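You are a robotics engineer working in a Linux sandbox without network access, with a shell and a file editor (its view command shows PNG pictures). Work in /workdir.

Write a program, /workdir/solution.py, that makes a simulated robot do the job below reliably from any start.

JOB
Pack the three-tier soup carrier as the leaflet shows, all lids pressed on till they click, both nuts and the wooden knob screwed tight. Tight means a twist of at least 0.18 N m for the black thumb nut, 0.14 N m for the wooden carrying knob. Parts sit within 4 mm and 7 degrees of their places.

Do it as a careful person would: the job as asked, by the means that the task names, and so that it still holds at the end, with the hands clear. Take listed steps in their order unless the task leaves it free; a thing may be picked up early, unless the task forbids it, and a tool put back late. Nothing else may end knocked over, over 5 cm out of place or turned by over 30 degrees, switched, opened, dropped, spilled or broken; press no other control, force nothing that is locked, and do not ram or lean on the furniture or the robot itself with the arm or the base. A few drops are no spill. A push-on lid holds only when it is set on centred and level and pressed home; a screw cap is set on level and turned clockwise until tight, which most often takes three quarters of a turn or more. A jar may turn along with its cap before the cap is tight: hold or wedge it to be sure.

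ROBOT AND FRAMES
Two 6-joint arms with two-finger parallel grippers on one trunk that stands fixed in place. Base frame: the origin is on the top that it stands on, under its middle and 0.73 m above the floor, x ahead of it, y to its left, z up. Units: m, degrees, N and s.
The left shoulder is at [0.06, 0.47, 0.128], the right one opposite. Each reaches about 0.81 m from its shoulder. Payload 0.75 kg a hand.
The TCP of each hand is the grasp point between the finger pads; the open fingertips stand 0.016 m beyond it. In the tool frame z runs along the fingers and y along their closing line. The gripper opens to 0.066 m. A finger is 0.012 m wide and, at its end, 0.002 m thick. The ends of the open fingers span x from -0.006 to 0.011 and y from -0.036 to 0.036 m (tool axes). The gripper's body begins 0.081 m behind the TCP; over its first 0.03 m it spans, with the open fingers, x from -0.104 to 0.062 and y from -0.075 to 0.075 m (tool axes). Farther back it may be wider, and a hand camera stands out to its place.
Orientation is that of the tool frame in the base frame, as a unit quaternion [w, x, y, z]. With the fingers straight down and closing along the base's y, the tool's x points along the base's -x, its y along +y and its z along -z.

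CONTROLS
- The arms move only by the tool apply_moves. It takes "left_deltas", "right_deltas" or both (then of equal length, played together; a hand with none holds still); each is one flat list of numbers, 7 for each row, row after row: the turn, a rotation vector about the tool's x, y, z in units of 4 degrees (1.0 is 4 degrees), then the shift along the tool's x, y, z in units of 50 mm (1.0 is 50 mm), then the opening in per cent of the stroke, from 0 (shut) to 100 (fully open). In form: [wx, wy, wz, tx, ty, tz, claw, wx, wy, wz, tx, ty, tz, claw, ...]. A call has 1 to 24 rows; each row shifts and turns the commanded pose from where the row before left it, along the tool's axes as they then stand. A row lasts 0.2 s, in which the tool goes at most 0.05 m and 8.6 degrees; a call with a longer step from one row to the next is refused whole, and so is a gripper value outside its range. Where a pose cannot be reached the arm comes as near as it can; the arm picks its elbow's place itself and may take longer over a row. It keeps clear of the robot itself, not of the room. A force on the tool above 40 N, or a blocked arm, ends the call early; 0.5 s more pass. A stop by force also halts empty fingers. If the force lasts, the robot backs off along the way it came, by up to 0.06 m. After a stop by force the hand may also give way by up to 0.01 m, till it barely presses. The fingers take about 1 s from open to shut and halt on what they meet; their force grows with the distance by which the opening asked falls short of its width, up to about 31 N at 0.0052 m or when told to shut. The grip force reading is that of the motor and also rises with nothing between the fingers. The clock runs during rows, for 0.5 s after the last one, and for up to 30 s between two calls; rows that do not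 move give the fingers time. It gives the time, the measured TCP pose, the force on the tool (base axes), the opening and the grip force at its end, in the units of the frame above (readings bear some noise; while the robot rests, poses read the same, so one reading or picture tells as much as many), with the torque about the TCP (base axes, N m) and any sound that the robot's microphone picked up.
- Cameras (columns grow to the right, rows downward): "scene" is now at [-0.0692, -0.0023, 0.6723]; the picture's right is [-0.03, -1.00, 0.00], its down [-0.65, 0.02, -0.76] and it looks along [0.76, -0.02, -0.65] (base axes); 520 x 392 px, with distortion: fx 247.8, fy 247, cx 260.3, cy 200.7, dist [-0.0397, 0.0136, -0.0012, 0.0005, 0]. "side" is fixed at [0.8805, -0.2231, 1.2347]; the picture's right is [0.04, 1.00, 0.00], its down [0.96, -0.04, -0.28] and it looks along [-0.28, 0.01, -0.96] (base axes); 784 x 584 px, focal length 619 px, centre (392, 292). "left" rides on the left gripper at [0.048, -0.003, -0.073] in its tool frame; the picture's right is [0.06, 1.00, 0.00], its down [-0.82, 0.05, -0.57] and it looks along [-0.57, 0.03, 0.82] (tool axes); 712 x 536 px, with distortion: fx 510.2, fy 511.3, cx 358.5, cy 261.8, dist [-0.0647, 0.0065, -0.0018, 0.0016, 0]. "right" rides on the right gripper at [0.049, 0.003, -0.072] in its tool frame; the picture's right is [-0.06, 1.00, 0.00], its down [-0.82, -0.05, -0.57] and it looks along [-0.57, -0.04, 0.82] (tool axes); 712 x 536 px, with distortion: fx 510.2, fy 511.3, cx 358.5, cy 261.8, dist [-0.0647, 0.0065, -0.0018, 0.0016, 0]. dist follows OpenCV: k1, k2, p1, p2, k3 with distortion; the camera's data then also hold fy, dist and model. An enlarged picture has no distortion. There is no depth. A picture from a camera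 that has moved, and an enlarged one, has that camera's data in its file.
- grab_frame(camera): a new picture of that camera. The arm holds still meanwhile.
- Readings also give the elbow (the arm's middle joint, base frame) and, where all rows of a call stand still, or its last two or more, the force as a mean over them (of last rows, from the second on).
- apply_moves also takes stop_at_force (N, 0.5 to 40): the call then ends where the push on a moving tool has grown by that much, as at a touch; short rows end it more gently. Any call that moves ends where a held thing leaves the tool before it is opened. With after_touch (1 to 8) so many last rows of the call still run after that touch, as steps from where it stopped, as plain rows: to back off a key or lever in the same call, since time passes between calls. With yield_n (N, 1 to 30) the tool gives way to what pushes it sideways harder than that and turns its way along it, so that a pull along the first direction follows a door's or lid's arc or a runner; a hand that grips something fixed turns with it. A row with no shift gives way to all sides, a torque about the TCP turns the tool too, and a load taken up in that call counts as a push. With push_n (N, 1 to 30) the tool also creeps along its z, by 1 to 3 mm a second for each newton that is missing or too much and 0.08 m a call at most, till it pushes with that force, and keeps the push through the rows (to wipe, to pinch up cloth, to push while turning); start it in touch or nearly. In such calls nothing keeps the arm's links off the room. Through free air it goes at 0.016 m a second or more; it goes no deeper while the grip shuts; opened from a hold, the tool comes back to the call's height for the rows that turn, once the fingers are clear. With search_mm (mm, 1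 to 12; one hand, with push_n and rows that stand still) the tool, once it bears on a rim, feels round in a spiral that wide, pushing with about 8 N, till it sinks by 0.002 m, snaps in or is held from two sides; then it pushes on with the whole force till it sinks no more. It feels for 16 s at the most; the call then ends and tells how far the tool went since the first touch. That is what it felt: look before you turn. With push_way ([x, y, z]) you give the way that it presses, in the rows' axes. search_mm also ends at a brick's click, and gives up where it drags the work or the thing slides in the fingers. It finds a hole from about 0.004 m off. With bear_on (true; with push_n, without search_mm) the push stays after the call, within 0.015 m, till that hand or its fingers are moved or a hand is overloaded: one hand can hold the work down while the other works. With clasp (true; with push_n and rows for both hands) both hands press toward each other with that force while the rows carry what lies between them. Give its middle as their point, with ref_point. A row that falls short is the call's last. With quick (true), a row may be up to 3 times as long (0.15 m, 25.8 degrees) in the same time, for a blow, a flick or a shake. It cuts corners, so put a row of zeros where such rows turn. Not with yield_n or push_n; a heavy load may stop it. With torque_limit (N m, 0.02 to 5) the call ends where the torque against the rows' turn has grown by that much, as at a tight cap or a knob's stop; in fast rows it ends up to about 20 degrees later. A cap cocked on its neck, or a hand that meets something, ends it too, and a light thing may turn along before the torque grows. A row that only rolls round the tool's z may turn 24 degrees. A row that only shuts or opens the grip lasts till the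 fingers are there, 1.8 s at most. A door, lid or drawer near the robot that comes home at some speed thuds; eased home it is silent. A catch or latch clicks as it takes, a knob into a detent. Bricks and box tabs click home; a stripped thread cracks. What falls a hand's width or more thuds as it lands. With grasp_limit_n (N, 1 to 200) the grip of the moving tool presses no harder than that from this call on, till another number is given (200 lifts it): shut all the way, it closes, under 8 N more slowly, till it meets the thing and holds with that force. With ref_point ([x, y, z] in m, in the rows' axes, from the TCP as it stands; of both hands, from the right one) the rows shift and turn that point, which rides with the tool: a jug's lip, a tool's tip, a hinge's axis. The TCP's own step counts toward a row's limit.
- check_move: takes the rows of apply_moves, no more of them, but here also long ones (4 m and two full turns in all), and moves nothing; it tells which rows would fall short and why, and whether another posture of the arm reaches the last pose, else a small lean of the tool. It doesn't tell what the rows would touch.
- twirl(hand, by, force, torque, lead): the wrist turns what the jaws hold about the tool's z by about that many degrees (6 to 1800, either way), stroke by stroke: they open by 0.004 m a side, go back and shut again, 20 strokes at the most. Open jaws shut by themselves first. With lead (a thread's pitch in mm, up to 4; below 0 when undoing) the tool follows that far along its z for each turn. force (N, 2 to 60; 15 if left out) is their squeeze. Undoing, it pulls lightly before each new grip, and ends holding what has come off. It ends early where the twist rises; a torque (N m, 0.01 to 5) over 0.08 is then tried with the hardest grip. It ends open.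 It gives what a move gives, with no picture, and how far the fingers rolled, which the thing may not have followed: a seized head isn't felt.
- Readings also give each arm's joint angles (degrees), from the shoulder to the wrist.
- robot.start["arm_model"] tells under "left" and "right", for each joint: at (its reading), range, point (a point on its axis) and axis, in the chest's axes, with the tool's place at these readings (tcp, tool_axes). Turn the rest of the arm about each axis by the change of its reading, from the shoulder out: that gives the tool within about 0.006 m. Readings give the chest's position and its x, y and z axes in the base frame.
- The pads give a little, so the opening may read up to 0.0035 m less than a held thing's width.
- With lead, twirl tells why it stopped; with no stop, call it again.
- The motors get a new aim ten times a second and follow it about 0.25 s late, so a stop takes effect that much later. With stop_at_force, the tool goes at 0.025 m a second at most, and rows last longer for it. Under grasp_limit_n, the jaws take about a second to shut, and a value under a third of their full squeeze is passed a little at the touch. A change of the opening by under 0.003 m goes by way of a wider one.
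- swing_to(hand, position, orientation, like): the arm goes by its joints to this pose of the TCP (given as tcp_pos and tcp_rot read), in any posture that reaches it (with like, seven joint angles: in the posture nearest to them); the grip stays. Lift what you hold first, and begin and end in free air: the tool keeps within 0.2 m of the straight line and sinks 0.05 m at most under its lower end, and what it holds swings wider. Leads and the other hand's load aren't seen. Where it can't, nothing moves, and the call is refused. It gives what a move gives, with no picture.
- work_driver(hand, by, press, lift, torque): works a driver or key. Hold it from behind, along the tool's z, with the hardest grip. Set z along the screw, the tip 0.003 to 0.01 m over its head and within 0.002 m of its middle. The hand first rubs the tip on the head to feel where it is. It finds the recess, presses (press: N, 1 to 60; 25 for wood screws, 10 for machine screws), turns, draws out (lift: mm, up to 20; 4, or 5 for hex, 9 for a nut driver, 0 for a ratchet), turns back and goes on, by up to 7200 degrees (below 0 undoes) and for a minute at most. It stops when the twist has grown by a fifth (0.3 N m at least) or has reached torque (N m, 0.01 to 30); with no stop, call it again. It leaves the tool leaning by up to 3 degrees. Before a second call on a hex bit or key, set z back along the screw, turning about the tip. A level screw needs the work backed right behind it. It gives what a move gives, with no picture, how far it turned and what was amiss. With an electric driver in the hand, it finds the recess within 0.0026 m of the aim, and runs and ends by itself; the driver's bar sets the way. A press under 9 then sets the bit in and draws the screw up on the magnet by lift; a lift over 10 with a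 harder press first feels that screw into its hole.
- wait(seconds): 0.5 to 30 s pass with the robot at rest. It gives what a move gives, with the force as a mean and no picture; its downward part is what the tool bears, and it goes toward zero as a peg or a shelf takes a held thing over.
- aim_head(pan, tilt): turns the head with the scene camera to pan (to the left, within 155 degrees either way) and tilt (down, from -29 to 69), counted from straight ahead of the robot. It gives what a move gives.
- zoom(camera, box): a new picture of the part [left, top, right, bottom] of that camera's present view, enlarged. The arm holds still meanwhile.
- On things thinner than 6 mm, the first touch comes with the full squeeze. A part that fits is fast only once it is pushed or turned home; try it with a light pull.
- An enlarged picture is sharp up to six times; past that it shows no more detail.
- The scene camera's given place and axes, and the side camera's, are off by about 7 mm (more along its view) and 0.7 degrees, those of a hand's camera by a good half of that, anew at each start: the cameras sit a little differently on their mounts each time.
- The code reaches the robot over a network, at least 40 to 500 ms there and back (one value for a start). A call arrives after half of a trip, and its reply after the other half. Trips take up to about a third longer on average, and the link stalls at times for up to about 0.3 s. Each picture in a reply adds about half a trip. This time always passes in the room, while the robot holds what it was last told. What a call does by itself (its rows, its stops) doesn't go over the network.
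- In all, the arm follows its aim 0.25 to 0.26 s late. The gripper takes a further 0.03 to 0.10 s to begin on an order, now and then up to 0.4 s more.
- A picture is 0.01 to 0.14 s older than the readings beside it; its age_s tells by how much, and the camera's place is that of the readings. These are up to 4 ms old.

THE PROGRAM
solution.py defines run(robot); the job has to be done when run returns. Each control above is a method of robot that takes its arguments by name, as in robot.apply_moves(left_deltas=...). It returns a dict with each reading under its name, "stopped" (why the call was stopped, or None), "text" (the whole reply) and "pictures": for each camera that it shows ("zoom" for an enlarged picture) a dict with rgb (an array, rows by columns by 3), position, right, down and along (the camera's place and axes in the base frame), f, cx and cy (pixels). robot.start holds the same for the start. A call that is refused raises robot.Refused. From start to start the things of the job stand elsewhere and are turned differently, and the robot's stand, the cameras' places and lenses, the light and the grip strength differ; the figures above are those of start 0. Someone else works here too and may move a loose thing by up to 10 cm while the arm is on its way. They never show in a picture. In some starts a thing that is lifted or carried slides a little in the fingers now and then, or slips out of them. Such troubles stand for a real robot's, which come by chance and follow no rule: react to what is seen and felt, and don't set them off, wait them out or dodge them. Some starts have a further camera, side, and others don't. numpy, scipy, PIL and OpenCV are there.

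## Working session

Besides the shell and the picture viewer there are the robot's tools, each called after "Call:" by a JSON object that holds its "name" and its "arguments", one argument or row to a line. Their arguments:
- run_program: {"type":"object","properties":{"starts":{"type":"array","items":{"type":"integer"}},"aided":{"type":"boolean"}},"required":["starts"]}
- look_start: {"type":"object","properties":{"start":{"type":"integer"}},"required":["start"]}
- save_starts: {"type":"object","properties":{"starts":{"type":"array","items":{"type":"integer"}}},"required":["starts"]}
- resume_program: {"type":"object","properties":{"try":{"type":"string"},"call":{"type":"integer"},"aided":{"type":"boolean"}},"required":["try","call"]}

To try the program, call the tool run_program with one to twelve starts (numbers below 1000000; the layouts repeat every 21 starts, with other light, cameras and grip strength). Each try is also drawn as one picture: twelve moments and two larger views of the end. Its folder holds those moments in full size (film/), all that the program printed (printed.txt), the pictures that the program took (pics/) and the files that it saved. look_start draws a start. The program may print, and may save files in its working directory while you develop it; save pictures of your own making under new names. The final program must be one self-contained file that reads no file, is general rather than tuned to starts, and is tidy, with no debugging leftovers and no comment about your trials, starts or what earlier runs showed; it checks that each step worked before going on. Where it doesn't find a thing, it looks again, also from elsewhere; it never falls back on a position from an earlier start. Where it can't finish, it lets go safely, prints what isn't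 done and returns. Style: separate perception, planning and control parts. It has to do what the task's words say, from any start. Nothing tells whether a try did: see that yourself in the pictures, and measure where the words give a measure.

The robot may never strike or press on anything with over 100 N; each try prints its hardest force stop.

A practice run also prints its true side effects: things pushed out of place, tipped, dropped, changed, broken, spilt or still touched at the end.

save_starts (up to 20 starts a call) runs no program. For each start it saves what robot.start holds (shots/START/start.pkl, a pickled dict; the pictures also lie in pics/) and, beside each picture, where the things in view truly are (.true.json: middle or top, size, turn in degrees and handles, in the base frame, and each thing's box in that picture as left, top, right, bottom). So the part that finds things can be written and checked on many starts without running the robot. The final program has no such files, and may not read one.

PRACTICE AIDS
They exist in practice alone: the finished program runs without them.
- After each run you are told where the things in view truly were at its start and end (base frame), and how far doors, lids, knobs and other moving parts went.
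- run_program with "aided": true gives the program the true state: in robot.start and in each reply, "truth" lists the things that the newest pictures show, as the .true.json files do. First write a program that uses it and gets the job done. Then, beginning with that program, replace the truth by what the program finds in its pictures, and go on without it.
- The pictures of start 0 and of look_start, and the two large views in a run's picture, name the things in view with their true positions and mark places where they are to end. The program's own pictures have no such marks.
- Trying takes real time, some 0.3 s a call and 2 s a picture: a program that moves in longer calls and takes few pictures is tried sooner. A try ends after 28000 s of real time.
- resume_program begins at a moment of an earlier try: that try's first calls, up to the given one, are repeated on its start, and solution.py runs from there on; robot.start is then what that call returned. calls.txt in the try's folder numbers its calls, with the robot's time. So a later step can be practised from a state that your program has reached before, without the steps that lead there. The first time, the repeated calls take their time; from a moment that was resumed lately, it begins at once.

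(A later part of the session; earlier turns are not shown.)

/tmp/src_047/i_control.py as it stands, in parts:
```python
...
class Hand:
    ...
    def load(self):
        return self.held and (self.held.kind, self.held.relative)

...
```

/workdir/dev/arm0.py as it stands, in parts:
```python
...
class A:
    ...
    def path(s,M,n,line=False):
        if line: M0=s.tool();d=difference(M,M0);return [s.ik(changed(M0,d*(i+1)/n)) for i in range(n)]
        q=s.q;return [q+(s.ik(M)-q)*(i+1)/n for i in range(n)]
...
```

View /tmp/ends.png

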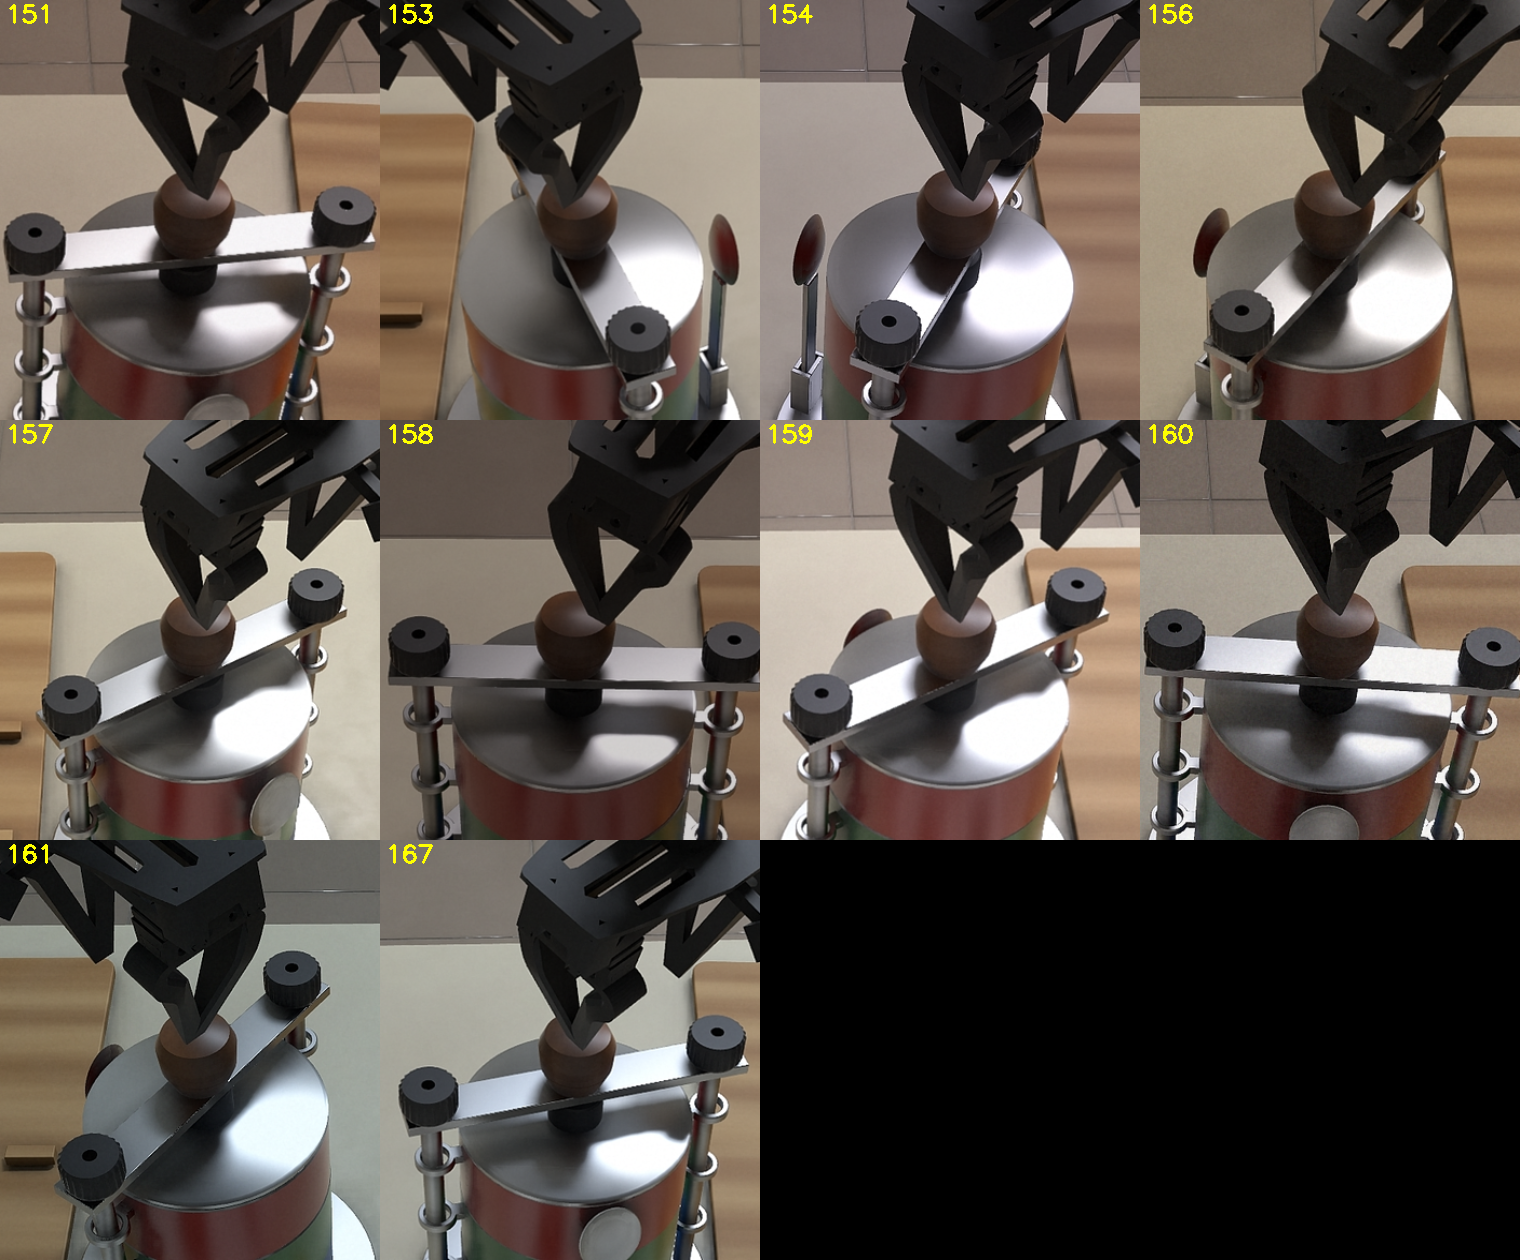

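View /workdir/runs/047_start155/film.png

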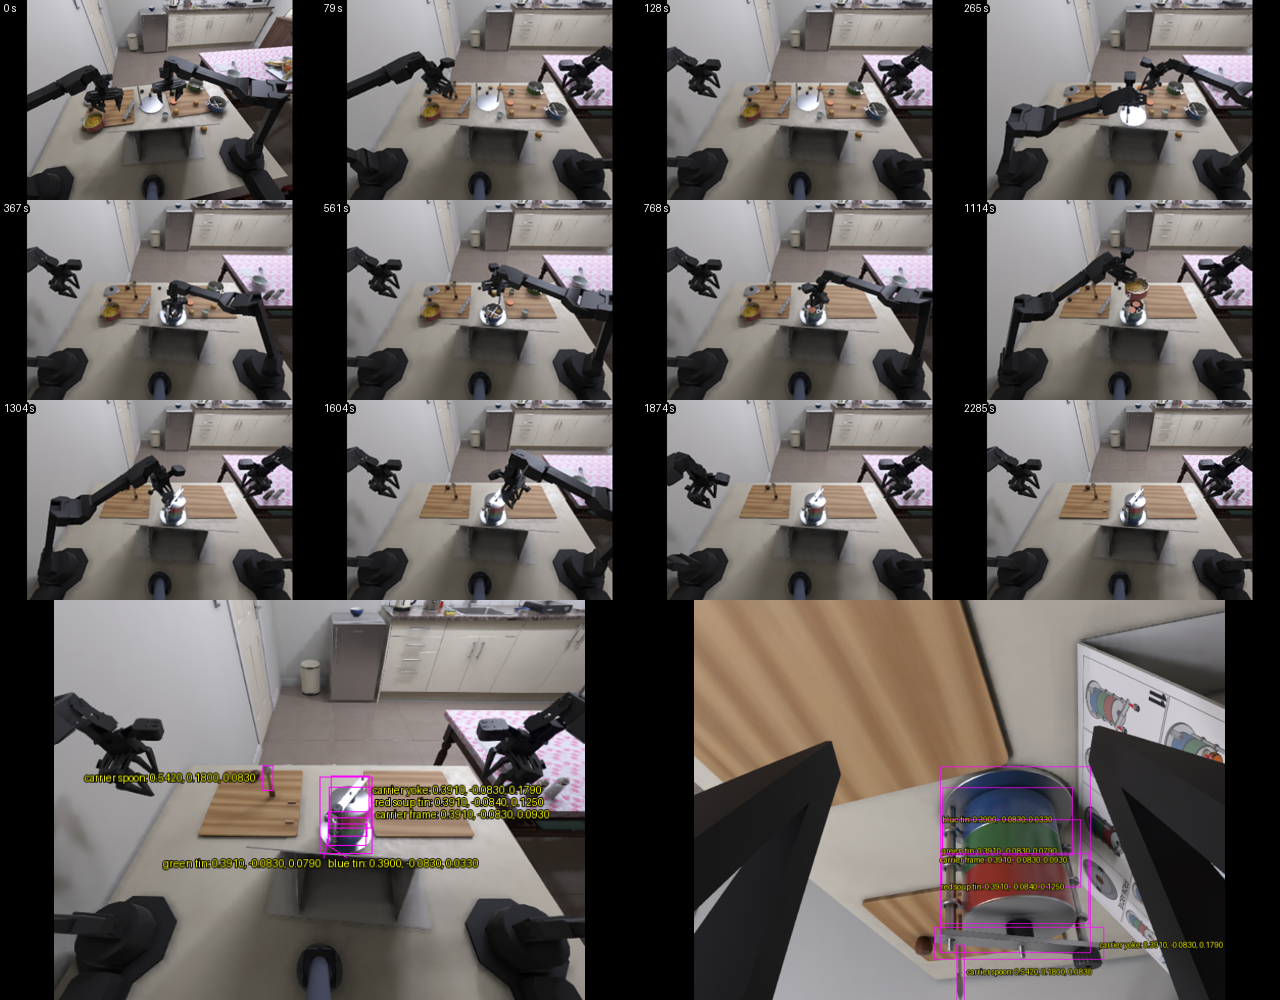

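```bash
cd /workdir; awk '$2>1465 && $2<1590' runs/047_start155/calls.txt | cut -c1-150 | tr '\n' ';'; echo; ls runs/047_start155/pics | grep png | sort -n | awk -F_ '{printf "%s ", $0}' | cut -c1-200; python - <<'E'
import glob,json,os
fs=sorted(glob.glob('runs/047_start155/pics/*.json'),key=lambda f:int(os.path.basename(f).split('_')[0]))
print(json.load(open(fs[300])))
E
```

```text
956 1466.0 s apply_moves;957 1466.8 s swing_to;958 1466.9 s grab_frame;959 1467.3 s zoom;960 1468.5 s swing_to;961 1469.5 s apply_moves;962 1471.5 s apply_moves;963 1473.2 s apply_moves;964 1473.3 s grab_frame;965 1473.6 s zoom;966 1474.0 s zoom;967 1478.8 s apply_moves;968 1483.5 s apply_moves;969 1486.1 s apply_moves;970 1486.2 s grab_frame;971 1489.3 s apply_moves;972 1490.7 s apply_moves;973 1491.5 s swing_to;974 1492.3 s swing_to;975 1492.4 s grab_frame;976 1494.3 s apply_moves;977 1495.1 s swing_to;978 1496.5 s apply_moves;979 1498.6 s apply_moves;980 1498.6 s grab_frame;981 1504.3 s apply_moves;982 1504.4 s grab_frame;983 1504.6 s zoom;984 1506.5 s apply_moves;985 1506.6 s grab_frame;986 1506.8 s zoom;987 1508.0 s swing_to;988 1508.8 s swing_to;989 1509.6 s swing_to;990 1510.4 s swing_to;991 1511.2 s swing_to;992 1512.1 s swing_to;993 1512.8 s swing_to;994 1513.0 s grab_frame;995 1513.9 s swing_to;996 1514.7 s swing_to;997 1516.7 s apply_moves;998 1517.6 s swing_to;999 1519.2 s apply_moves;1000 1522.2 s apply_moves;1001 1522.3 s grab_frame;1002 1522.5 s zoom;1003 1522.8 s zoom;1004 1523.2 s grab_frame;1005 1523.5 s zoom;1006 1523.8 s zoom;1007 1524.2 s zoom;1008 1529.4 s grab_frame;1009 1529.6 s zoom;1010 1530.0 s zoom;1011 1535.7 s apply_moves;1012 1539.3 s apply_moves;1013 1539.4 s grab_frame;1014 1539.7 s zoom;1015 1540.0 s grab_frame;1016 1540.3 s zoom;1017 1543.3 s apply_moves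;1018 1543.4 s grab_frame;1019 1543.6 s zoom;1020 1550.1 s apply_moves;1021 1554.3 s apply_moves;1022 1554.4 s grab_frame;1023 1554.5 s zoom;1024 1572.6 s apply_moves;1025 1577.8 s apply_moves;1026 1583.0 s apply_moves;1027 1583.1 s grab_frame;1028 1583.5 s grab_frame;1029 1583.9 s zoom;1030 1587.9 s grab_frame;1031 1588.2 s zoom;1032 1588.6 s grab_frame;
000_left.png 000_right.png 000_scene.png 000_side.png 001_left.png 002_right.png 004_scene.png 005_left.png 006_right.png 015_scene.png 016_zoom.png 017_zoom.png 018_zoom.png 019_zoom.png 020_zoom.png
{'position': [0.5628, 0.4384, 0.0834], 'right': [0.6481, 0.7583, -0.0702], 'down': [0.2819, -0.1533, 0.9471], 'along': [0.7074, -0.6337, -0.3131], 'f': 510.2, 'cx': 358.5, 'cy': 261.8, 'fy': 511.3, 'dist': [-0.0647, 0.0065, -0.0018, 0.0016, 0], 'model': 'radial', 'age_s': 0.046}
```

```bash
cd /workdir; cat src/k_skills.py src/l_job.py
```

```text
from j_looking import *

# =============================================================================
# Control: taking, placing, pressing and screwing
# =============================================================================

SQUEEZES = {ROLL: 3, POT: 14, PHIAL: 14}
HOVER, PROBE = 3 * MM, 3.5 * MM
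GROPING = ((0, 0), (0, 0), (0, 0), (1, 0), (-1, 0), (0, 0.8), (0, -0.8), (0, 0), (2, 0), (-2, 0))
# A slanted hand creeps forward as it sinks.
CREEP = 0.9 * MM
PRESSING_FORCES = (10, 15, 20, 25, 29, 32)
TIGHTENING_TORQUES = {NUT: 0.27, KNOB: 0.22}
THREAD_TURN = 6.1 * 2 * np.pi
SLANT_DRAG = 0.15


def guide_points(thing):
    """The points of a held thing that have to meet their places, in the tool frame."""
    reach = ROD_X * MM if thing.kind.period and thing.kind is not SPOON else 0
    return apply(thing.relative, [[reach, 0, 0], [-reach, 0, 0]])


def height_over(thing, place):
    return (apply(thing.parent.pose, guide_points(thing))[:, 2] - place.pose[2, 3]).max()


def fits_grip(kind, grip, opening):
    """Tells whether shut fingers stand as they do around such a thing."""
    least = 0.6 * grip.width if kind is ROLL else max(grip.width - 6 * MM, 0.4 * grip.width)
    return least < opening < grip.width + 4 * MM


class Worker:
    """The skills of the hands. Each one checks its result, and raises Unable where that is not as it should be."""

    def __init__(self, robot):
        self.driver = Driver(robot)
        self.looker = Looker(self.driver)
        self.world, self.filter, self.hands = self.driver.world, self.driver.world.filter, self.driver.hands

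    def check(self, hand, thing, spread, all_eyes=False):
        """Looks at a thing that may have moved by spread, and then allows for more; tells whether it was found."""
        verdicts = []
        for stretch in (1, 4):
            if SURE not in verdicts:
                self.filter.loosen(thing, stretch * spread)
                verdicts.append(self.looker.look(thing, hand, all_eyes or stretch > 1))
        return max(verdicts) != MISSING

    def check_held(self, hand, spread, all_eyes=False):
        if not fits_grip(hand.held.kind, hand.grip, hand.arm.opening) or not self.check(hand, hand.held, spread, all_eyes):
            raise Unable(f"the {hand.held.name} is not in the hand as it should be")

    def check_standing(self, hand, thing, spread, all_eyes=False):
        if not self.check(hand, thing, spread, all_eyes):
            self.looker.strays.add(thing)
        if self.looker.strays:
            raise Unable(f"the {next(iter(self.looker.strays)).name} is not where it was")

    def inspect(self, hand, thing, tool, spread, all_eyes=False):
        """Takes the open hand, turned about as the tool pose, to where it sees a thing well, and checks the thing."""
        self.looker.go_to_any(hand, viewpoints(self.world, hand.arm, thing, tool))
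        self.check_standing(hand, thing, spread, all_eyes)

    def reach_for(self, hand, thing, end, opening):
        """Brings the open fingers down around a thing, with a last look on the way."""
        hand.opening, grip = opening, inverse(thing.pose) @ end.tool
        self.driver.travel(hand, shifted(end.tool, end.rise * UP))
        for rise in (min(end.rise, 0.025), 0):
            tool = shifted(end.tool, apply(thing.pose @ grip, PAD) - apply(end.tool, PAD) + rise * UP)
            self.driver.slide(hand, tool)
            self.driver.settle(hand, tool, [PAD], (1.8 if rise and end.cost < 1.2 else 1.1) * MM)
            if rise and thing.kind in SMALL_KINDS:
                self.check_standing(hand, thing, sigmas(0.3, 0.1, 0.1, 0.1))

    def take(self, move):
        thing, grip, hand = move.thing, move.grip, self.hands[move.arm]
        self.looker.use(hand)
        self.inspect(hand, thing, move.take.tool, sigmas(0.7, 0.1, 0.2, 0.7))
        thing.grips_tried.append(move.way)
        end = plan_end(self.world, hand.arm, thing, likenesses(thing.kind, thing.pose), grip, move.spread)
        if end is NO_END:
            raise Unable(f"there is no room or reach for the hand at the {thing.name}")
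        self.reach_for(hand, thing, end, grip.width + move.spread)
        if thing.kind is ROLL:
            self.driver.fix_aim(hand)
        elif thing.kind is SPOON and thing.toppled:
            self.driver.sink(hand, TIP_HEIGHT + 2 * MM)
        self.driver.set_fingers([hand], 0, SQUEEZES.get(thing.kind, 200))
        if not fits_grip(thing.kind, grip, hand.arm.opening):
            self.driver.set_fingers([hand], grip.width + move.spread)
            self.looker.strays.add(thing)
            if len(thing.grips_tried) % 3 == 0 and not thing.parent:
                thing.lose()
            raise Unable(f"the fingers missed the {thing.name}")
        self.note_grasp(hand, thing, grip)
        hand.origin = end._replace(tool=hand.arm.pose)
        self.driver.lift(hand, end.tool[2, 3] + end.rise)
        self.check_held(hand, sigmas(1, 1, 2.5, 2.5) * (1 if thing.kind in SMALL_KINDS else 1.4), thing.kind not in SMALL_KINDS)
        return hand

    def note_grasp(self, hand, thing, grip):
        """From now on the thing rides with the hand, drawn to the middle between the fingers."""
        self.filter.attach(thing, hand.arm)
        thing.relative = nearest_likeness(thing.kind, thing.relative, inverse(grip.tool))
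        thing.relative = shifted(thing.relative, apply(thing.relative @ grip.tool, PAD) * [0, -1, 0])
        thing.guise = squashed(ROLL, hand.arm.opening) if thing.kind is ROLL else {SPOON: SPOON_HANDLE}.get(thing.kind)
        hand.held, hand.grip, thing.seated = thing, grip, False
        hand.arm.load = (thing.kind.mass, apply(thing.relative, thing.kind.shape.middle))

    def note_release(self, hand, base):
        self.filter.attach(hand.held, base)
        hand.held.guise = hand.held = hand.grip = hand.arm.load = None

    def holding(self, hand, pose):
        """The tool pose that has the held thing at a pose; where the arm has no room for that, as askew as it hangs."""
        thing, room = hand.held, Room(self.world, hand.arm, with_other_arm=False)
        for skew, needed in ((np.eye(3), MM), ((hand.grip.tool @ thing.relative)[:3, :3], -3 * MM)):
            tool = pose @ make_pose(axes=skew) @ inverse(thing.relative)
            if room.around_links(posture_for(hand.arm, tool)) > needed:
                return tool
        raise Unable(f"there is no room for the arm as the {thing.name} lies in the hand")

    def hover(self, hand, gate):
        """The tool pose that has the held thing just over a gate."""
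        thing, arm = hand.held, hand.arm
        q = posture_for(arm, self.holding(hand, nearest_likeness(thing.kind, gate.pose, thing.pose)))
        tool = arm.tool(arm.lowered(q, -HOVER))
        return shifted(tool, -CREEP * tool[:3, 2] * [1, 1, 0])

    def lower(self, hand, place, level):
        """Lowers the held thing to a level above a place, or until it bears on something."""
        for _ in range(2):
            if height_over(hand.held, place) > level + 0.7 * MM:
                self.driver.sink(hand, height_over(hand.held, place) - level)

    def pass_gate(self, hand, gate, aside):
        """Lines the held thing up over an edge, or so many plays aside, and lowers it past; tells whether it went."""
        thing, across = hand.held, unit(hand.arm.pose[:3, 1] * [1, 1, 0])
        tool = shifted(self.hover(hand, gate), gate.play * (aside[0] * np.cross(UP, across) + aside[1] * across))
        self.driver.settle(hand, tool, guide_points(thing), 0.35 * gate.play)
        self.lower(hand, gate, -PROBE)
        self.check_held(hand, sigmas(0.7, 1, 1.5, 1), thing.kind not in SMALL_KINDS)
        below = height_over(thing, gate) + thing.kind.foot * tilt_of(inverse(gate.pose) @ thing.pose) < -0.3 * PROBE
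        if below and norm((thing.pose - gate.pose)[:2, 3]) < gate.play + 4.2 * MM:
            return True
        self.driver.sink(hand, height_over(thing, gate) - HOVER - MM)
        self.filter.loosen(gate.base, sigmas(0.5, 0.05, 0.1, 0.1))
        return False

    def grope(self, hand, gate):
        """Tries a gate here and there. Where it is hard to hit, the other hand looks on from two sides."""
        for attempt, aside in enumerate(GROPING):
            watched = attempt == 2 or hand.held.kind is SPOON
            for share in (1, 0.3)[:1 + watched]:
                if watched:
                    self.looker.watch(hand)
                self.check_held(hand, share * sigmas(0.3, 0.3, 0.4, 0.4), True)
            if self.pass_gate(hand, gate, aside):
                return
        hand.held.grips_tried += 3 * hand.held.grips_tried[-1:]
        raise Unable(f"the {hand.held.name} does not go in")

    def insert(self, hand, end, seat, drop):
        """Lowers the held thing through the gates of its seat, and lets it go at drop above that."""
        thing = hand.held
        self.driver.travel(hand, self.holding(hand, shifted(end.tool @ thing.relative, end.rise * UP)))
        self.check_held(hand, sigmas(0.7, 0.7, 1.2, 1.2), True)
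        if any(seat.base.rides_on(stray) for stray in self.looker.strays):
            raise Unable("the carrier is not where it was")
        for gate in seat.gates:
            if gate.pose[2, 3] > seat.pose[2, 3] + drop + MM:
                self.driver.slide(hand, shifted(self.hover(hand, gate), HOVER * UP))
                self.grope(hand, gate)
        tool = self.holding(hand, shifted(nearest_likeness(thing.kind, seat.pose, thing.pose), drop * UP))
        if hand.arm.pose[2, 3] > tool[2, 3] + 0.035:
            self.driver.slide(hand, shifted(tool, HOVER * UP), 0.35)
        if seat.proud:
            self.lower(hand, seat, drop - 0.5 * MM)
        else:
            self.driver.settle(hand, tool, guide_points(thing), 0.8 * MM if drop else seat.play, MM, 8 if drop else 2)
        self.let_go(hand, shifted(seat.pose, seat.proud * UP), seat.base if seat.base.seated else None)
        if thing.kind is ROLL:
            self.centre(hand, thing, seat)
        self.leave(hand, thing, end)

    def centre(self, hand, roll, seat):
        """Shifts a roll that lies under the open fingers to the middle of its compartment, without pressing it down."""
        for tolerance in np.array([2.3, 2.7]) * MM:
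            if not self.check(hand, roll, sigmas(1.8, 0.3, 1, 1), True):
                return
            miss = norm((seat.pose - roll.pose)[:2, 3])
            if not tolerance < miss < 0.01 or tilt_of(roll.pose) > 15 * DEG:
                return
            if (tool := plan_regrip(self.world, hand.arm, roll, miss > tolerance + 0.8 * MM)) is None:
                return
            self.driver.settle(hand, tool, [PAD], MM, MM, 3)
            grip = Grip(make_pose(UP * 0.018, (inverse(roll.pose) @ hand.arm.pose)[:3, :3]), 0.037, 0, 0)
            self.driver.fix_aim(hand)
            self.driver.set_fingers([hand], 0, SQUEEZES[ROLL])
            if not fits_grip(ROLL, grip, hand.arm.opening):
                return self.driver.set_fingers([hand], grip.width + SPREAD_TO_LEAVE)
            self.note_grasp(hand, roll, grip)
            tool = shifted(hand.arm.pose, [*(seat.pose - roll.pose)[:2, 3], 1.5 * MM])
            self.driver.settle(hand, tool, guide_points(roll), 0.7 * MM, 2 * MM, 5)
            self.let_go(hand, seat.pose, seat.base)

    def approach(self, thing):
        """Brings a hand to where it can press or turn a part home; returns it with its grip and end."""
        cost, arm, grip, end = best_fastening(self.world, thing.kind, thing.pose)
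        if cost == np.inf:
            raise Unable(f"no hand can fasten the {thing.name}")
        hand = self.hands[arm]
        if hand not in self.looker.busy:
            self.looker.use(hand)
            self.inspect(hand, thing, end.tool, sigmas(0.3, 0.3, 0.3, 0.3))
        hand.opening = grip.width + SPREAD_TO_TWIST if grip.width else 4 * MM
        self.driver.travel(hand, shifted(end.tool, end.rise * UP))
        self.driver.slide(hand, end.tool)
        return hand, grip, end

    def withdraw(self, hand, end, seat):
        """Takes the hand off a part that it has fastened, and looks how that sits."""
        self.driver.lift(hand, end.tool[2, 3] + end.rise)
        self.filter.loosen(self.world.of(FRAME)[0], sigmas(0.5, 0.01, 0.01, 0.3))
        self.inspect(hand, seat.part, end.tool, sigmas(1, 1.5, 1.5, 1), True)

    def press(self, seat):
        """Presses a lid with the fingertips, ever harder until it clicks."""
        lid, clicks = seat.part, self.driver.clicks
        hand, _, end = self.approach(lid)
        self.driver.settle(hand, end.tool, [TIP], 1.2 * MM)
        self.driver.sink(hand, 5 * MM)
        for force in PRESSING_FORCES:
            if self.driver.clicks == clicks:
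                self.driver.push(hand, force)
        if self.driver.clicks > clicks:
            lid.home = lid.relative = make_pose([*lid.relative[:2, 3], seat.relative[2, 3]])
        self.driver.fix_aim(hand)
        self.withdraw(hand, end, seat)

    def wind(self, hand, tool):
        """Raises the open fingers clear of the yoke, and rolls the wrist to where it is in a tool pose."""
        self.driver.rise(hand, tool[2, 3] + 0.012 - hand.arm.pose[2, 3])
        self.driver.roll(hand, posture_for(hand.arm, tool)[5] - hand.arm.q[5], 20 * DEG)

    def stroke(self, hand, thing, grip, tool, span, squeeze, torque, pace):
        """Grips a screwed part anew, turns it over a span of the wrist's roll or up to a torque, and lets go.

        Returns how far the wrist rolled, and why it was stopped.
        """
        start = tool @ make_pose(axes=rot_z(span[0]))
        self.wind(hand, start)
        self.driver.settle(hand, start, [PAD], MM)
        self.driver.set_fingers([hand], 0, squeeze)
        gripped, before = fits_grip(thing.kind, grip, hand.arm.opening), hand.arm.q[5]
        if gripped:
            self.driver.sink(hand, MM)
            stopped = self.driver.roll(hand, min(span[1] - span[0], (MOST_ROWS - 1) * pace), pace, torque_limit=torque)
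        self.driver.set_fingers([hand], grip.width + SPREAD_TO_TWIST)
        if not gripped:
            raise Unable(f"the fingers missed the {thing.name}")
        if stopped:
            self.driver.fix_aim(hand)
        return hand.arm.q[5] - before, stopped or ""

    def follow_stroke(self, hand, seat, nearly_down):
        """Looks at a screwed part after a stroke. If it is nearly down and has taken the carrier along, that is a stop too."""
        thing, frame = seat.part, self.world.of(FRAME)[0]
        before = frame.pose
        self.filter.loosen(frame, sigmas(2, 0.01, 0.01, 2.5) if any(seat.stops[-4:]) else sigmas(0.6, 0.01, 0.01, 0.4))
        found = self.check(hand, thing, sigmas(0.2, 0.7, 0.7, 0.1), seat.stops[-1])
        miss = (thing.pose - seat.pose)[:3, 3]
        centred = found and norm(miss[:2]) < 4 * MM
        if nearly_down and (not centred or yaw_of(inverse(before) @ frame.pose) < -2 * DEG):
            seat.stops[-1] = True
        if centred and seat.turned > 0.4 * THREAD_TURN and miss[2] < seat.proud - 2 * MM:
            thing.home = thing.relative
        elif not found or not centred and thing.home is not None:
            self.looker.strays.add(thing)
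            raise Unable(f"the {thing.name} is not where it was")

    def screw(self, seat):
        """Runs a nut or the knob down with a light grip and tightens it with a hard one; tells whether it is tight."""
        thing, stops = seat.part, seat.stops
        hand, grip, end = self.approach(thing)
        offset, drag = end.tool[:3, 3] - thing.pose[:3, 3], np.sin(tilt_of(end.tool)) * SLANT_DRAG
        most = seat.turned + 1.6 * THREAD_TURN
        while stops[-3:] != [True] * 3 and seat.turned < most:
            tool, nearly_tight = make_pose(thing.pose[:3, 3] + offset, end.tool[:3, :3]), any(stops[-3:])
            wobble = 0.1 if seat.turned < np.pi else 0.15 if nearly_tight else 0.25
            span = stroke_range(Room(self.world, hand.arm), tool, hand.opening, wobble)
            if nearly_tight or seat.turned > 1.25 * THREAD_TURN:
                effort = (200, TIGHTENING_TORQUES[thing.kind] + 2 * drag, (2 if nearly_tight else 8) * DEG)
            else:
                effort = (14, 0.1 + drag, 13.5 * DEG)
            if any(stops[-5:]):
                span = np.clip(span, -25 * DEG, 25 * DEG)
            rolled, stopped = self.stroke(hand, thing, grip, tool, span, *effort)
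            seat.turned += max(rolled, 10 * DEG)
            nearly_down = seat.turned > 0.9 * THREAD_TURN and (thing.pose - seat.pose)[2, 3] < 2 * MM
            stops.append("torque" in stopped or bool(stopped and nearly_down))
            self.follow_stroke(hand, seat, nearly_down)
        self.wind(hand, end.tool)
        self.withdraw(hand, end, seat)
        seat.stops = stops[-1:]
        return seat.holds_part() and any(stops)

    def let_go(self, hand, place, base=None):
        """Opens the fingers. The thing is taken to come to rest level with a place."""
        thing = hand.held
        if thing.kind is ROLL or not hand.aim_known:
            self.driver.fix_aim(hand)
        self.driver.set_fingers([hand], hand.grip.width + SPREAD_TO_LEAVE)
        self.note_release(hand, base)
        pose = make_pose([*thing.pose[:2, 3], place[2, 3]], nearest_likeness(thing.kind, place, thing.pose)[:3, :3])
        thing.relative = inverse(base.pose) @ pose if base else pose

    def leave(self, hand, thing, end):
        """Takes the open fingers up from around a thing, and checks how that has come to rest."""
        self.driver.rise(hand, 0.012)
        self.driver.lift(hand, end.tool[2, 3] + end.rise)
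        self.inspect(hand, thing, end.tool, sigmas(1.5, 1, 1.5, 1.5), True)
        self.looker.use(hand)

    def put_down(self, hand, end):
        """Sets the held thing down at a resting place."""
        thing, goal = hand.held, end.tool @ hand.held.relative
        if thing.kind is SPOON and tilt_of(goal) < 45 * DEG:
            seat = min((spoon_seat(base, turned) for base in self.world.of(HOLDER, FRAME) for turned in (False, True)),
                       key=lambda seat: np.abs(seat.pose - goal).sum())
            return self.insert(hand, end, seat, max((goal - seat.pose)[2, 3], 4 * MM))
        self.driver.travel(hand, shifted(end.tool, end.rise * UP))
        self.check(hand, thing, sigmas(1, 1, 1.5, 1.5))
        self.driver.slide(hand, shifted(goal, -0.5 * MM * UP) @ inverse(thing.relative), 0.35)
        slouch = hand.grip.slouch
        self.let_go(hand, shifted(goal @ make_pose(axes=rot_y(-slouch)), -UP * thing.kind.foot * np.sin(slouch)))
        self.leave(hand, thing, end)

    def carry(self, frame, station):
        """Lifts the frame by its rods with both hands, and sets it down at the station."""
        grips = {self.hands[arm]: grip for arm, grip in plan_carry(self.world, frame, station)[1].items()}
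        if not grips:
            raise Unable("the hands cannot take the frame")
        self.looker.busy = set(grips)
        for hand, grip in grips.items():
            self.inspect(hand, frame, frame.pose @ grip.tool, sigmas(0.7, 0.1, 0.05, 0.7))
        for hand, grip in grips.items():
            self.reach_for(hand, frame, End(0, frame.pose @ grip.tool, ROD_RISE), 0.035)
        try:
            self.driver.set_fingers(grips, 0)
            if not all(fits_grip(FRAME, grip, hand.arm.opening) for hand, grip in grips.items()):
                raise Unable("the fingers missed the frame")
            legs = carrying_legs(grips, frame.pose, station)
            for hand in grips:
                hand.arm.load = (FRAME.mass / 2, PAD)
            self.driver.follow(legs, 0.35)
            frame.relative = station
        finally:
            for hand in grips:
                hand.arm.load = None
            self.driver.relax(grips)
            self.driver.set_fingers(grips, 0.04)
        for hand in grips:
            self.driver.lift(hand, hand.arm.pose[2, 3] + ROD_RISE)
        for hand, grip in grips.items():
            self.inspect(hand, frame, frame.pose @ grip.tool, sigmas(2, 0.1, 0.05, 1.5))

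    def look_again(self, thing):
        """Looks from other sides at where a thing was believed to be; tells whether it is there after all."""
        for hand in self.looker.nearest_hands(thing.middle):
            self.looker.use(hand)
            above = make_pose(thing.middle, next(lookouts_on(hand, thing.middle[:2]))[:3, :3])
            if self.looker.go_to_any(hand, viewpoints(self.world, hand.arm, thing, above)):
                return self.check(hand, thing, sigmas(2, 1, 2, 2), True)
        return False

    def put_back(self, hand):
        """Lets go of a thing that has hardly left its place."""
        self.looker.strays.add(hand.held)
        self.driver.fix_aim(hand)
        self.driver.slide(hand, hand.origin.tool, 0.3)
        self.let_go(hand, hand.origin.tool @ hand.held.relative)

    def note_loss(self, hand):
        """What slips out while the hand is still above its place is first looked for there."""
        thing, place = hand.held, hand.origin.tool @ hand.held.relative
        hand.opening = hand.grip.width + SPREAD_TO_LEAVE
        self.note_release(hand, None)
        self.looker.strays.add(thing)
        if norm((thing.pose - place)[:2, 3]) < 0.01:
            thing.relative = place
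        else:
            thing.lose()

    def free_hands(self):
        """Takes the hands up from whatever they are at, and puts down what they hold."""
        for hand in list(self.looker.busy):
            if thing := hand.held:
                self.driver.set_fingers([hand], 0, SQUEEZES.get(thing.kind, 200))
                if not fits_grip(thing.kind, hand.grip, hand.arm.opening):
                    self.note_loss(hand)
                elif norm((hand.arm.pose - hand.origin.tool)[:3, 3]) < 0.022:
                    self.put_back(hand)
            self.driver.lift(hand, hand.arm.pose[2, 3] + clearing_rise(Room(self.world, hand.arm), hand.load))
        for hand in list(self.looker.busy):
            if hand.held:
                self.looker.use(hand)
                end = plan_rest(self.world, hand.arm, hand.held, hand.grip)
                self.put_down(hand, end if end.cost < 5 else hand.origin)

    def let_go_here(self, hand):
        """Lowers a held thing until it is about to meet something, and opens the fingers."""
        self.driver.fix_aim(hand)
        self.driver.slide(hand, shifted(hand.arm.pose, -free_descent(Room(self.world, hand.arm), hand.load) * UP), 0.3)
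        self.let_go(hand, hand.held.pose)

    def stand_clear(self):
        """Leaves the hands empty and away from the work."""
        for attempt in range(4):
            with contextlib.suppress(Unable):
                for hand in self.hands.values():
                    if hand.held and attempt > 1:
                        self.let_go_here(hand)
                self.free_hands()
                for hand in list(self.looker.busy):
                    self.looker.park(hand)
                return

    def recover(self):
        """After a mishap: frees the hands, and finds whatever has strayed."""
        self.free_hands()
        if self.world.of(FRAME)[0].seated:
            self.looker.find_carrier()
        while self.looker.strays:
            thing = next(iter(self.looker.strays))
            if thing.found and not self.look_again(thing):
                thing.lose()
            if not thing.found:
                self.looker.find_again(thing)
        self.looker.make_out_facings()
from k_skills import *

# =============================================================================
# The job
# =============================================================================

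TRIES = 12


class Job:
    """Sets the frame where the hands can work in it, and packs it step by step."""

    def __init__(self, robot):
        self.worker = Worker(robot)
        self.world = self.worker.world
        self.frame = self.world.of(FRAME)[0]
        self.plan, self.seats = None, []

    def report(self, news):
        print(f"{self.worker.driver.reading['clock']:.0f} s: {news}")

    def persist(self, step, *arguments):
        """Repeats a step until it tells that it is done, recovering from mishaps on the way."""
        trouble = None
        for _ in range(TRIES):
            try:
                if trouble:
                    self.worker.recover()
                    trouble = None
                if step(*arguments):
                    return
            except Unable as mishap:
                trouble = mishap
                self.report(mishap)
        raise trouble or Unable("it does not come right")

    def set_aside(self, thing, *further):
        """Moves a thing to a rest that is clear of the frame's way and station, and of any further points."""
        move = plan_move(self.world, thing, self.plan.finishes[thing.kind], [*self.plan.reserved, *further])
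        hand = self.worker.take(move)
        self.worker.put_down(hand, plan_leave(self.world, move))
        self.plan.late = [other for other in self.plan.late if other is not thing]
        return True

    def make_room_at(self, thing):
        if other := hindrance(self.world, thing):
            self.set_aside(other, *(thing.middle + ring(radius, 0, 30) for radius in (40, 80, 120)))

    def move_frame(self):
        for thing in self.world.of(*SMALL_KINDS):
            if thing.found and self.plan.in_the_way(thing):
                self.persist(self.set_aside, thing)
        self.worker.carry(self.frame, self.plan.station)
        self.frame.seated = True
        return True

    def choose_part(self, kind):
        """A loose part of a kind, if possible one that is easy to take."""
        if not loose(self.world, kind):
            self.worker.looker.seek(next(thing for thing in self.world.of(kind) if not thing.found))
        things = loose(self.world, kind)
        return next((thing for thing in things[:-1] if first_stop(self.world, thing).costs.min() < 5), things[-1])

    def bring(self, seat):
        """Makes one move of a part toward its seat."""
        thing = seat.part = seat.part if seat.part and seat.part.found else self.choose_part(seat.kind)
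        self.make_room_at(thing)
        move = plan_move(self.world, thing, last_stop(rooms_without(self.world, thing), seat))
        drop = move.goal[2, 3] - seat.pose[2, 3]
        hand = self.worker.take(move)
        end = plan_leave(self.world, move)
        if move.last:
            seat.turned, seat.stops = 0.0, []
            self.worker.insert(hand, end, seat, drop)
        else:
            self.worker.put_down(hand, end)
        if thing.kind is SPOON:
            self.worker.looker.make_out_facings()

    def fill(self, seat, clicks):
        """Does the next thing that a seat needs; tells whether it needs no more."""
        there = seat.part and seat.part.found and norm((seat.part.pose - seat.pose)[:3, 3]) < 0.015
        if there and seat.part.parent is not seat.base:
            self.world.filter.attach(seat.part, seat.base)
        clicked = there and seat.kind in (POT_LID, STEEL_LID) and self.worker.driver.clicks > clicks
        if clicked or not seat.proud and seat.holds_part():
            return True
        if not seat.holds_part(seat.proud) and not (there and seat.part.home is not None):
            seat.retakes += bool(there)
            self.bring(seat)
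        elif seat.kind in (NUT, KNOB):
            return self.worker.screw(seat)
        else:
            self.worker.press(seat)
        return False

    def find_things(self):
        """Surveys the table, and looks once more for what is missing. Parts can still be sought when their turn comes."""
        self.worker.looker.survey()
        for thing in self.world.of(*PART_KINDS):
            if not thing.found:
                with contextlib.suppress(Unable):
                    self.worker.looker.seek(thing)
                self.worker.looker.make_out_facings()
                break
        if not self.frame.found:
            raise Unable("the frame is nowhere to be seen")
        return True

    def set_up(self):
        """Brings the frame to where the hands can work in it, and the parts that it would shut in to where they are free."""
        self.plan = plan_station(self.world)
        for thing in self.plan.early:
            self.persist(self.set_aside, thing)
        self.persist(self.move_frame)
        for thing in self.plan.late:
            self.persist(self.set_aside, thing)

    def complete(self, seat):
        self.persist(self.fill, seat, self.worker.driver.clicks)
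        self.world.note_seated(seat.part, seat.relative)
        self.seats.append(seat)
        self.report(f"{seat.kind.name} {'fastened' if seat.proud else 'in place'}")

    def run(self):
        self.persist(self.find_things)
        self.set_up()
        for seat in leaflet_seats(self.frame):
            self.complete(seat)

    def undone(self):
        """Names the parts that are not yet fitted and fastened."""
        done = collections.Counter([FRAME, *(seat.kind for seat in self.seats)])
        return [f"{kind.name} ({kind.count - done[kind]})" for kind in PART_KINDS if done[kind] < kind.count]


def run(robot):
    job = Job(robot)
    try:
        job.run()
    except Exception as mishap:
        print(f"Stopped: {mishap}. Not yet fitted and fastened: {', '.join(job.undone())}.")
    else:
        print("The carrier is packed: the lids have clicked, and the nuts and the knob are tight.")
    job.worker.stand_clear()
```

```bash
cd /workdir; cat > /tmp/m.py <<'E'
import glob,os,sys,cv2,numpy as np
run,a,b=sys.argv[1],int(sys.argv[2]),int(sys.argv[3]); cols=int(sys.argv[4]) if len(sys.argv)>4 else 6
fs=[f for f in sorted(glob.glob(f'runs/{run}/pics/*.png'),key=lambda f:int(os.path.basename(f).split('_')[0])) if a<=int(os.path.basename(f).split('_')[0])<=b]
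T=[]
W=1800//cols;H=W*3//4
for f in fs:
    im=cv2.resize(cv2.imread(f),(W,H));cv2.putText(im,os.path.basename(f)[:-4],(5,18),0,.55,(0,255,255),2);T.append(im)
print(len(T))
while len(T)%cols:T.append(T[0]*0)
cv2.imwrite('/tmp/m.png',np.vstack([np.hstack(T[i:i+cols]) for i in range(0,len(T),cols)]))
E
ls runs/047_start155/pics | grep png | sort -n | awk -F_ '$1>1000 && $1<1150' | tr '\n' ' ' | cut -c1-1200; tail -1 runs/047_start155/calls.txt;  ls runs/047_start155/pics | sort -n | tail -1; python /tmp/m.py 047_start155 964 1029
```

```text
1001_zoom.png 1010_right.png 1011_zoom.png 1016_right.png 1017_zoom.png 1018_zoom.png 1022_left.png 1027_left.png 1032_left.png 1034_left.png 1035_zoom.png 1037_left.png 1038_zoom.png 1046_left.png 1054_left.png 1055_zoom.png 1056_zoom.png 1057_left.png 1058_zoom.png 1059_zoom.png 1060_zoom.png 1061_left.png 1062_zoom.png 1063_zoom.png 1066_right.png 1067_zoom.png 1068_right.png 1069_zoom.png 1071_right.png 1072_zoom.png 1075_left.png 1076_zoom.png 1080_right.png 1081_right.png 1082_zoom.png 1083_left.png 1084_zoom.png 1085_right.png 1089_right.png 1090_right.png 1093_right.png 1094_zoom.png 1097_left.png 1098_zoom.png 1101_left.png 1103_left.png 1105_left.png 1107_left.png 1110_left.png 1113_left.png 1115_left.png 1117_left.png 1121_right.png 1123_right.png 1126_right.png 1128_right.png 1131_right.png 1134_right.png 1136_right.png 1138_right.png 1140_zoom.png 1141_zoom.png 1142_zoom.png 1143_zoom.png 1144_zoom.png 1145_zoom.png 1146_left.png 1147_zoom.png 1148_zoom.png 
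1332 2284.5 s zoom
1392_zoom.png
14
```

View /tmp/m.png

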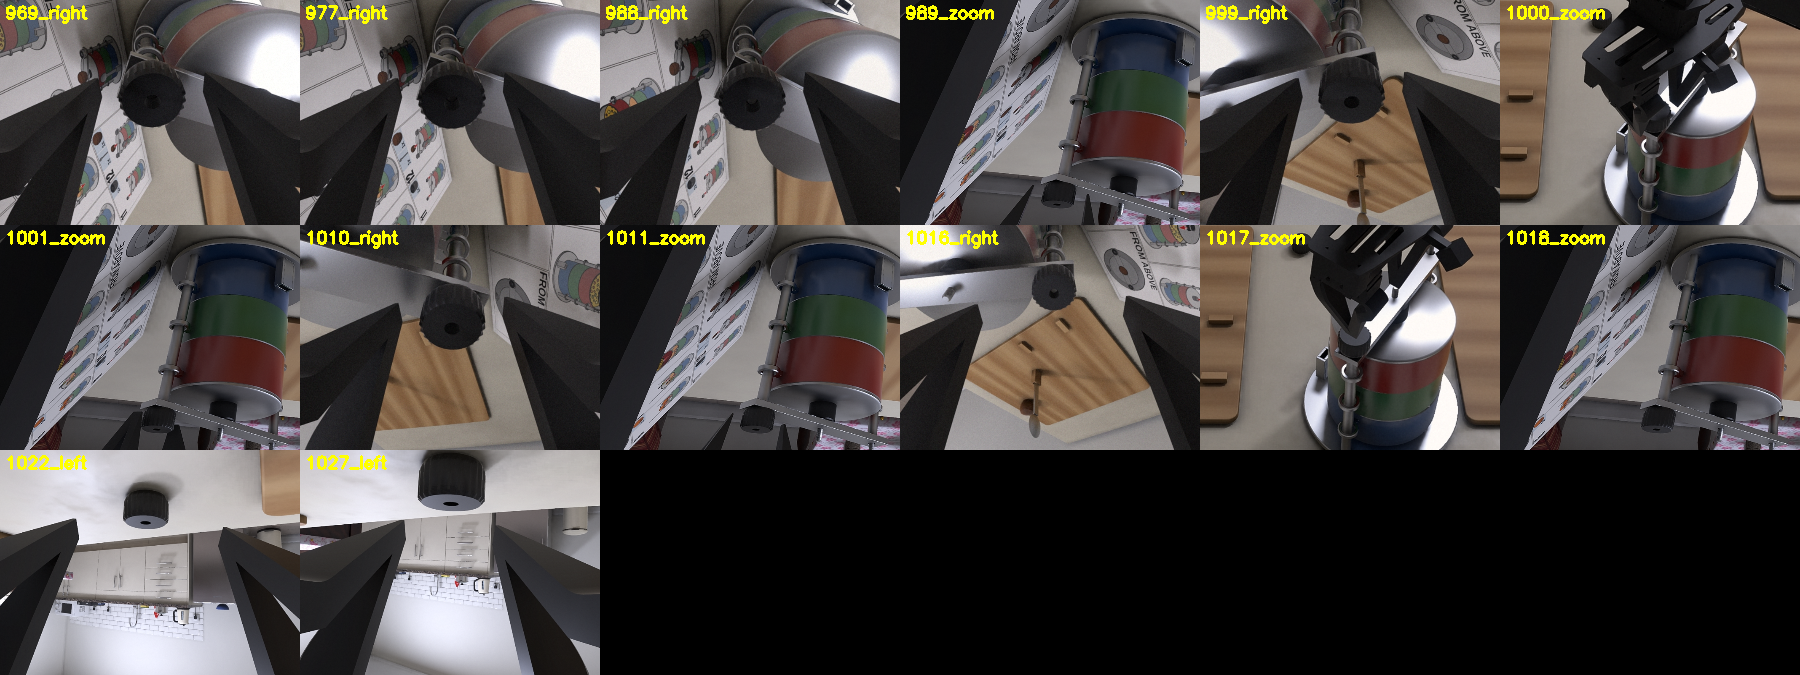

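```bash
cd /workdir; python /tmp/m.py 047_start155 1030 1090 5
```

```text
32
```

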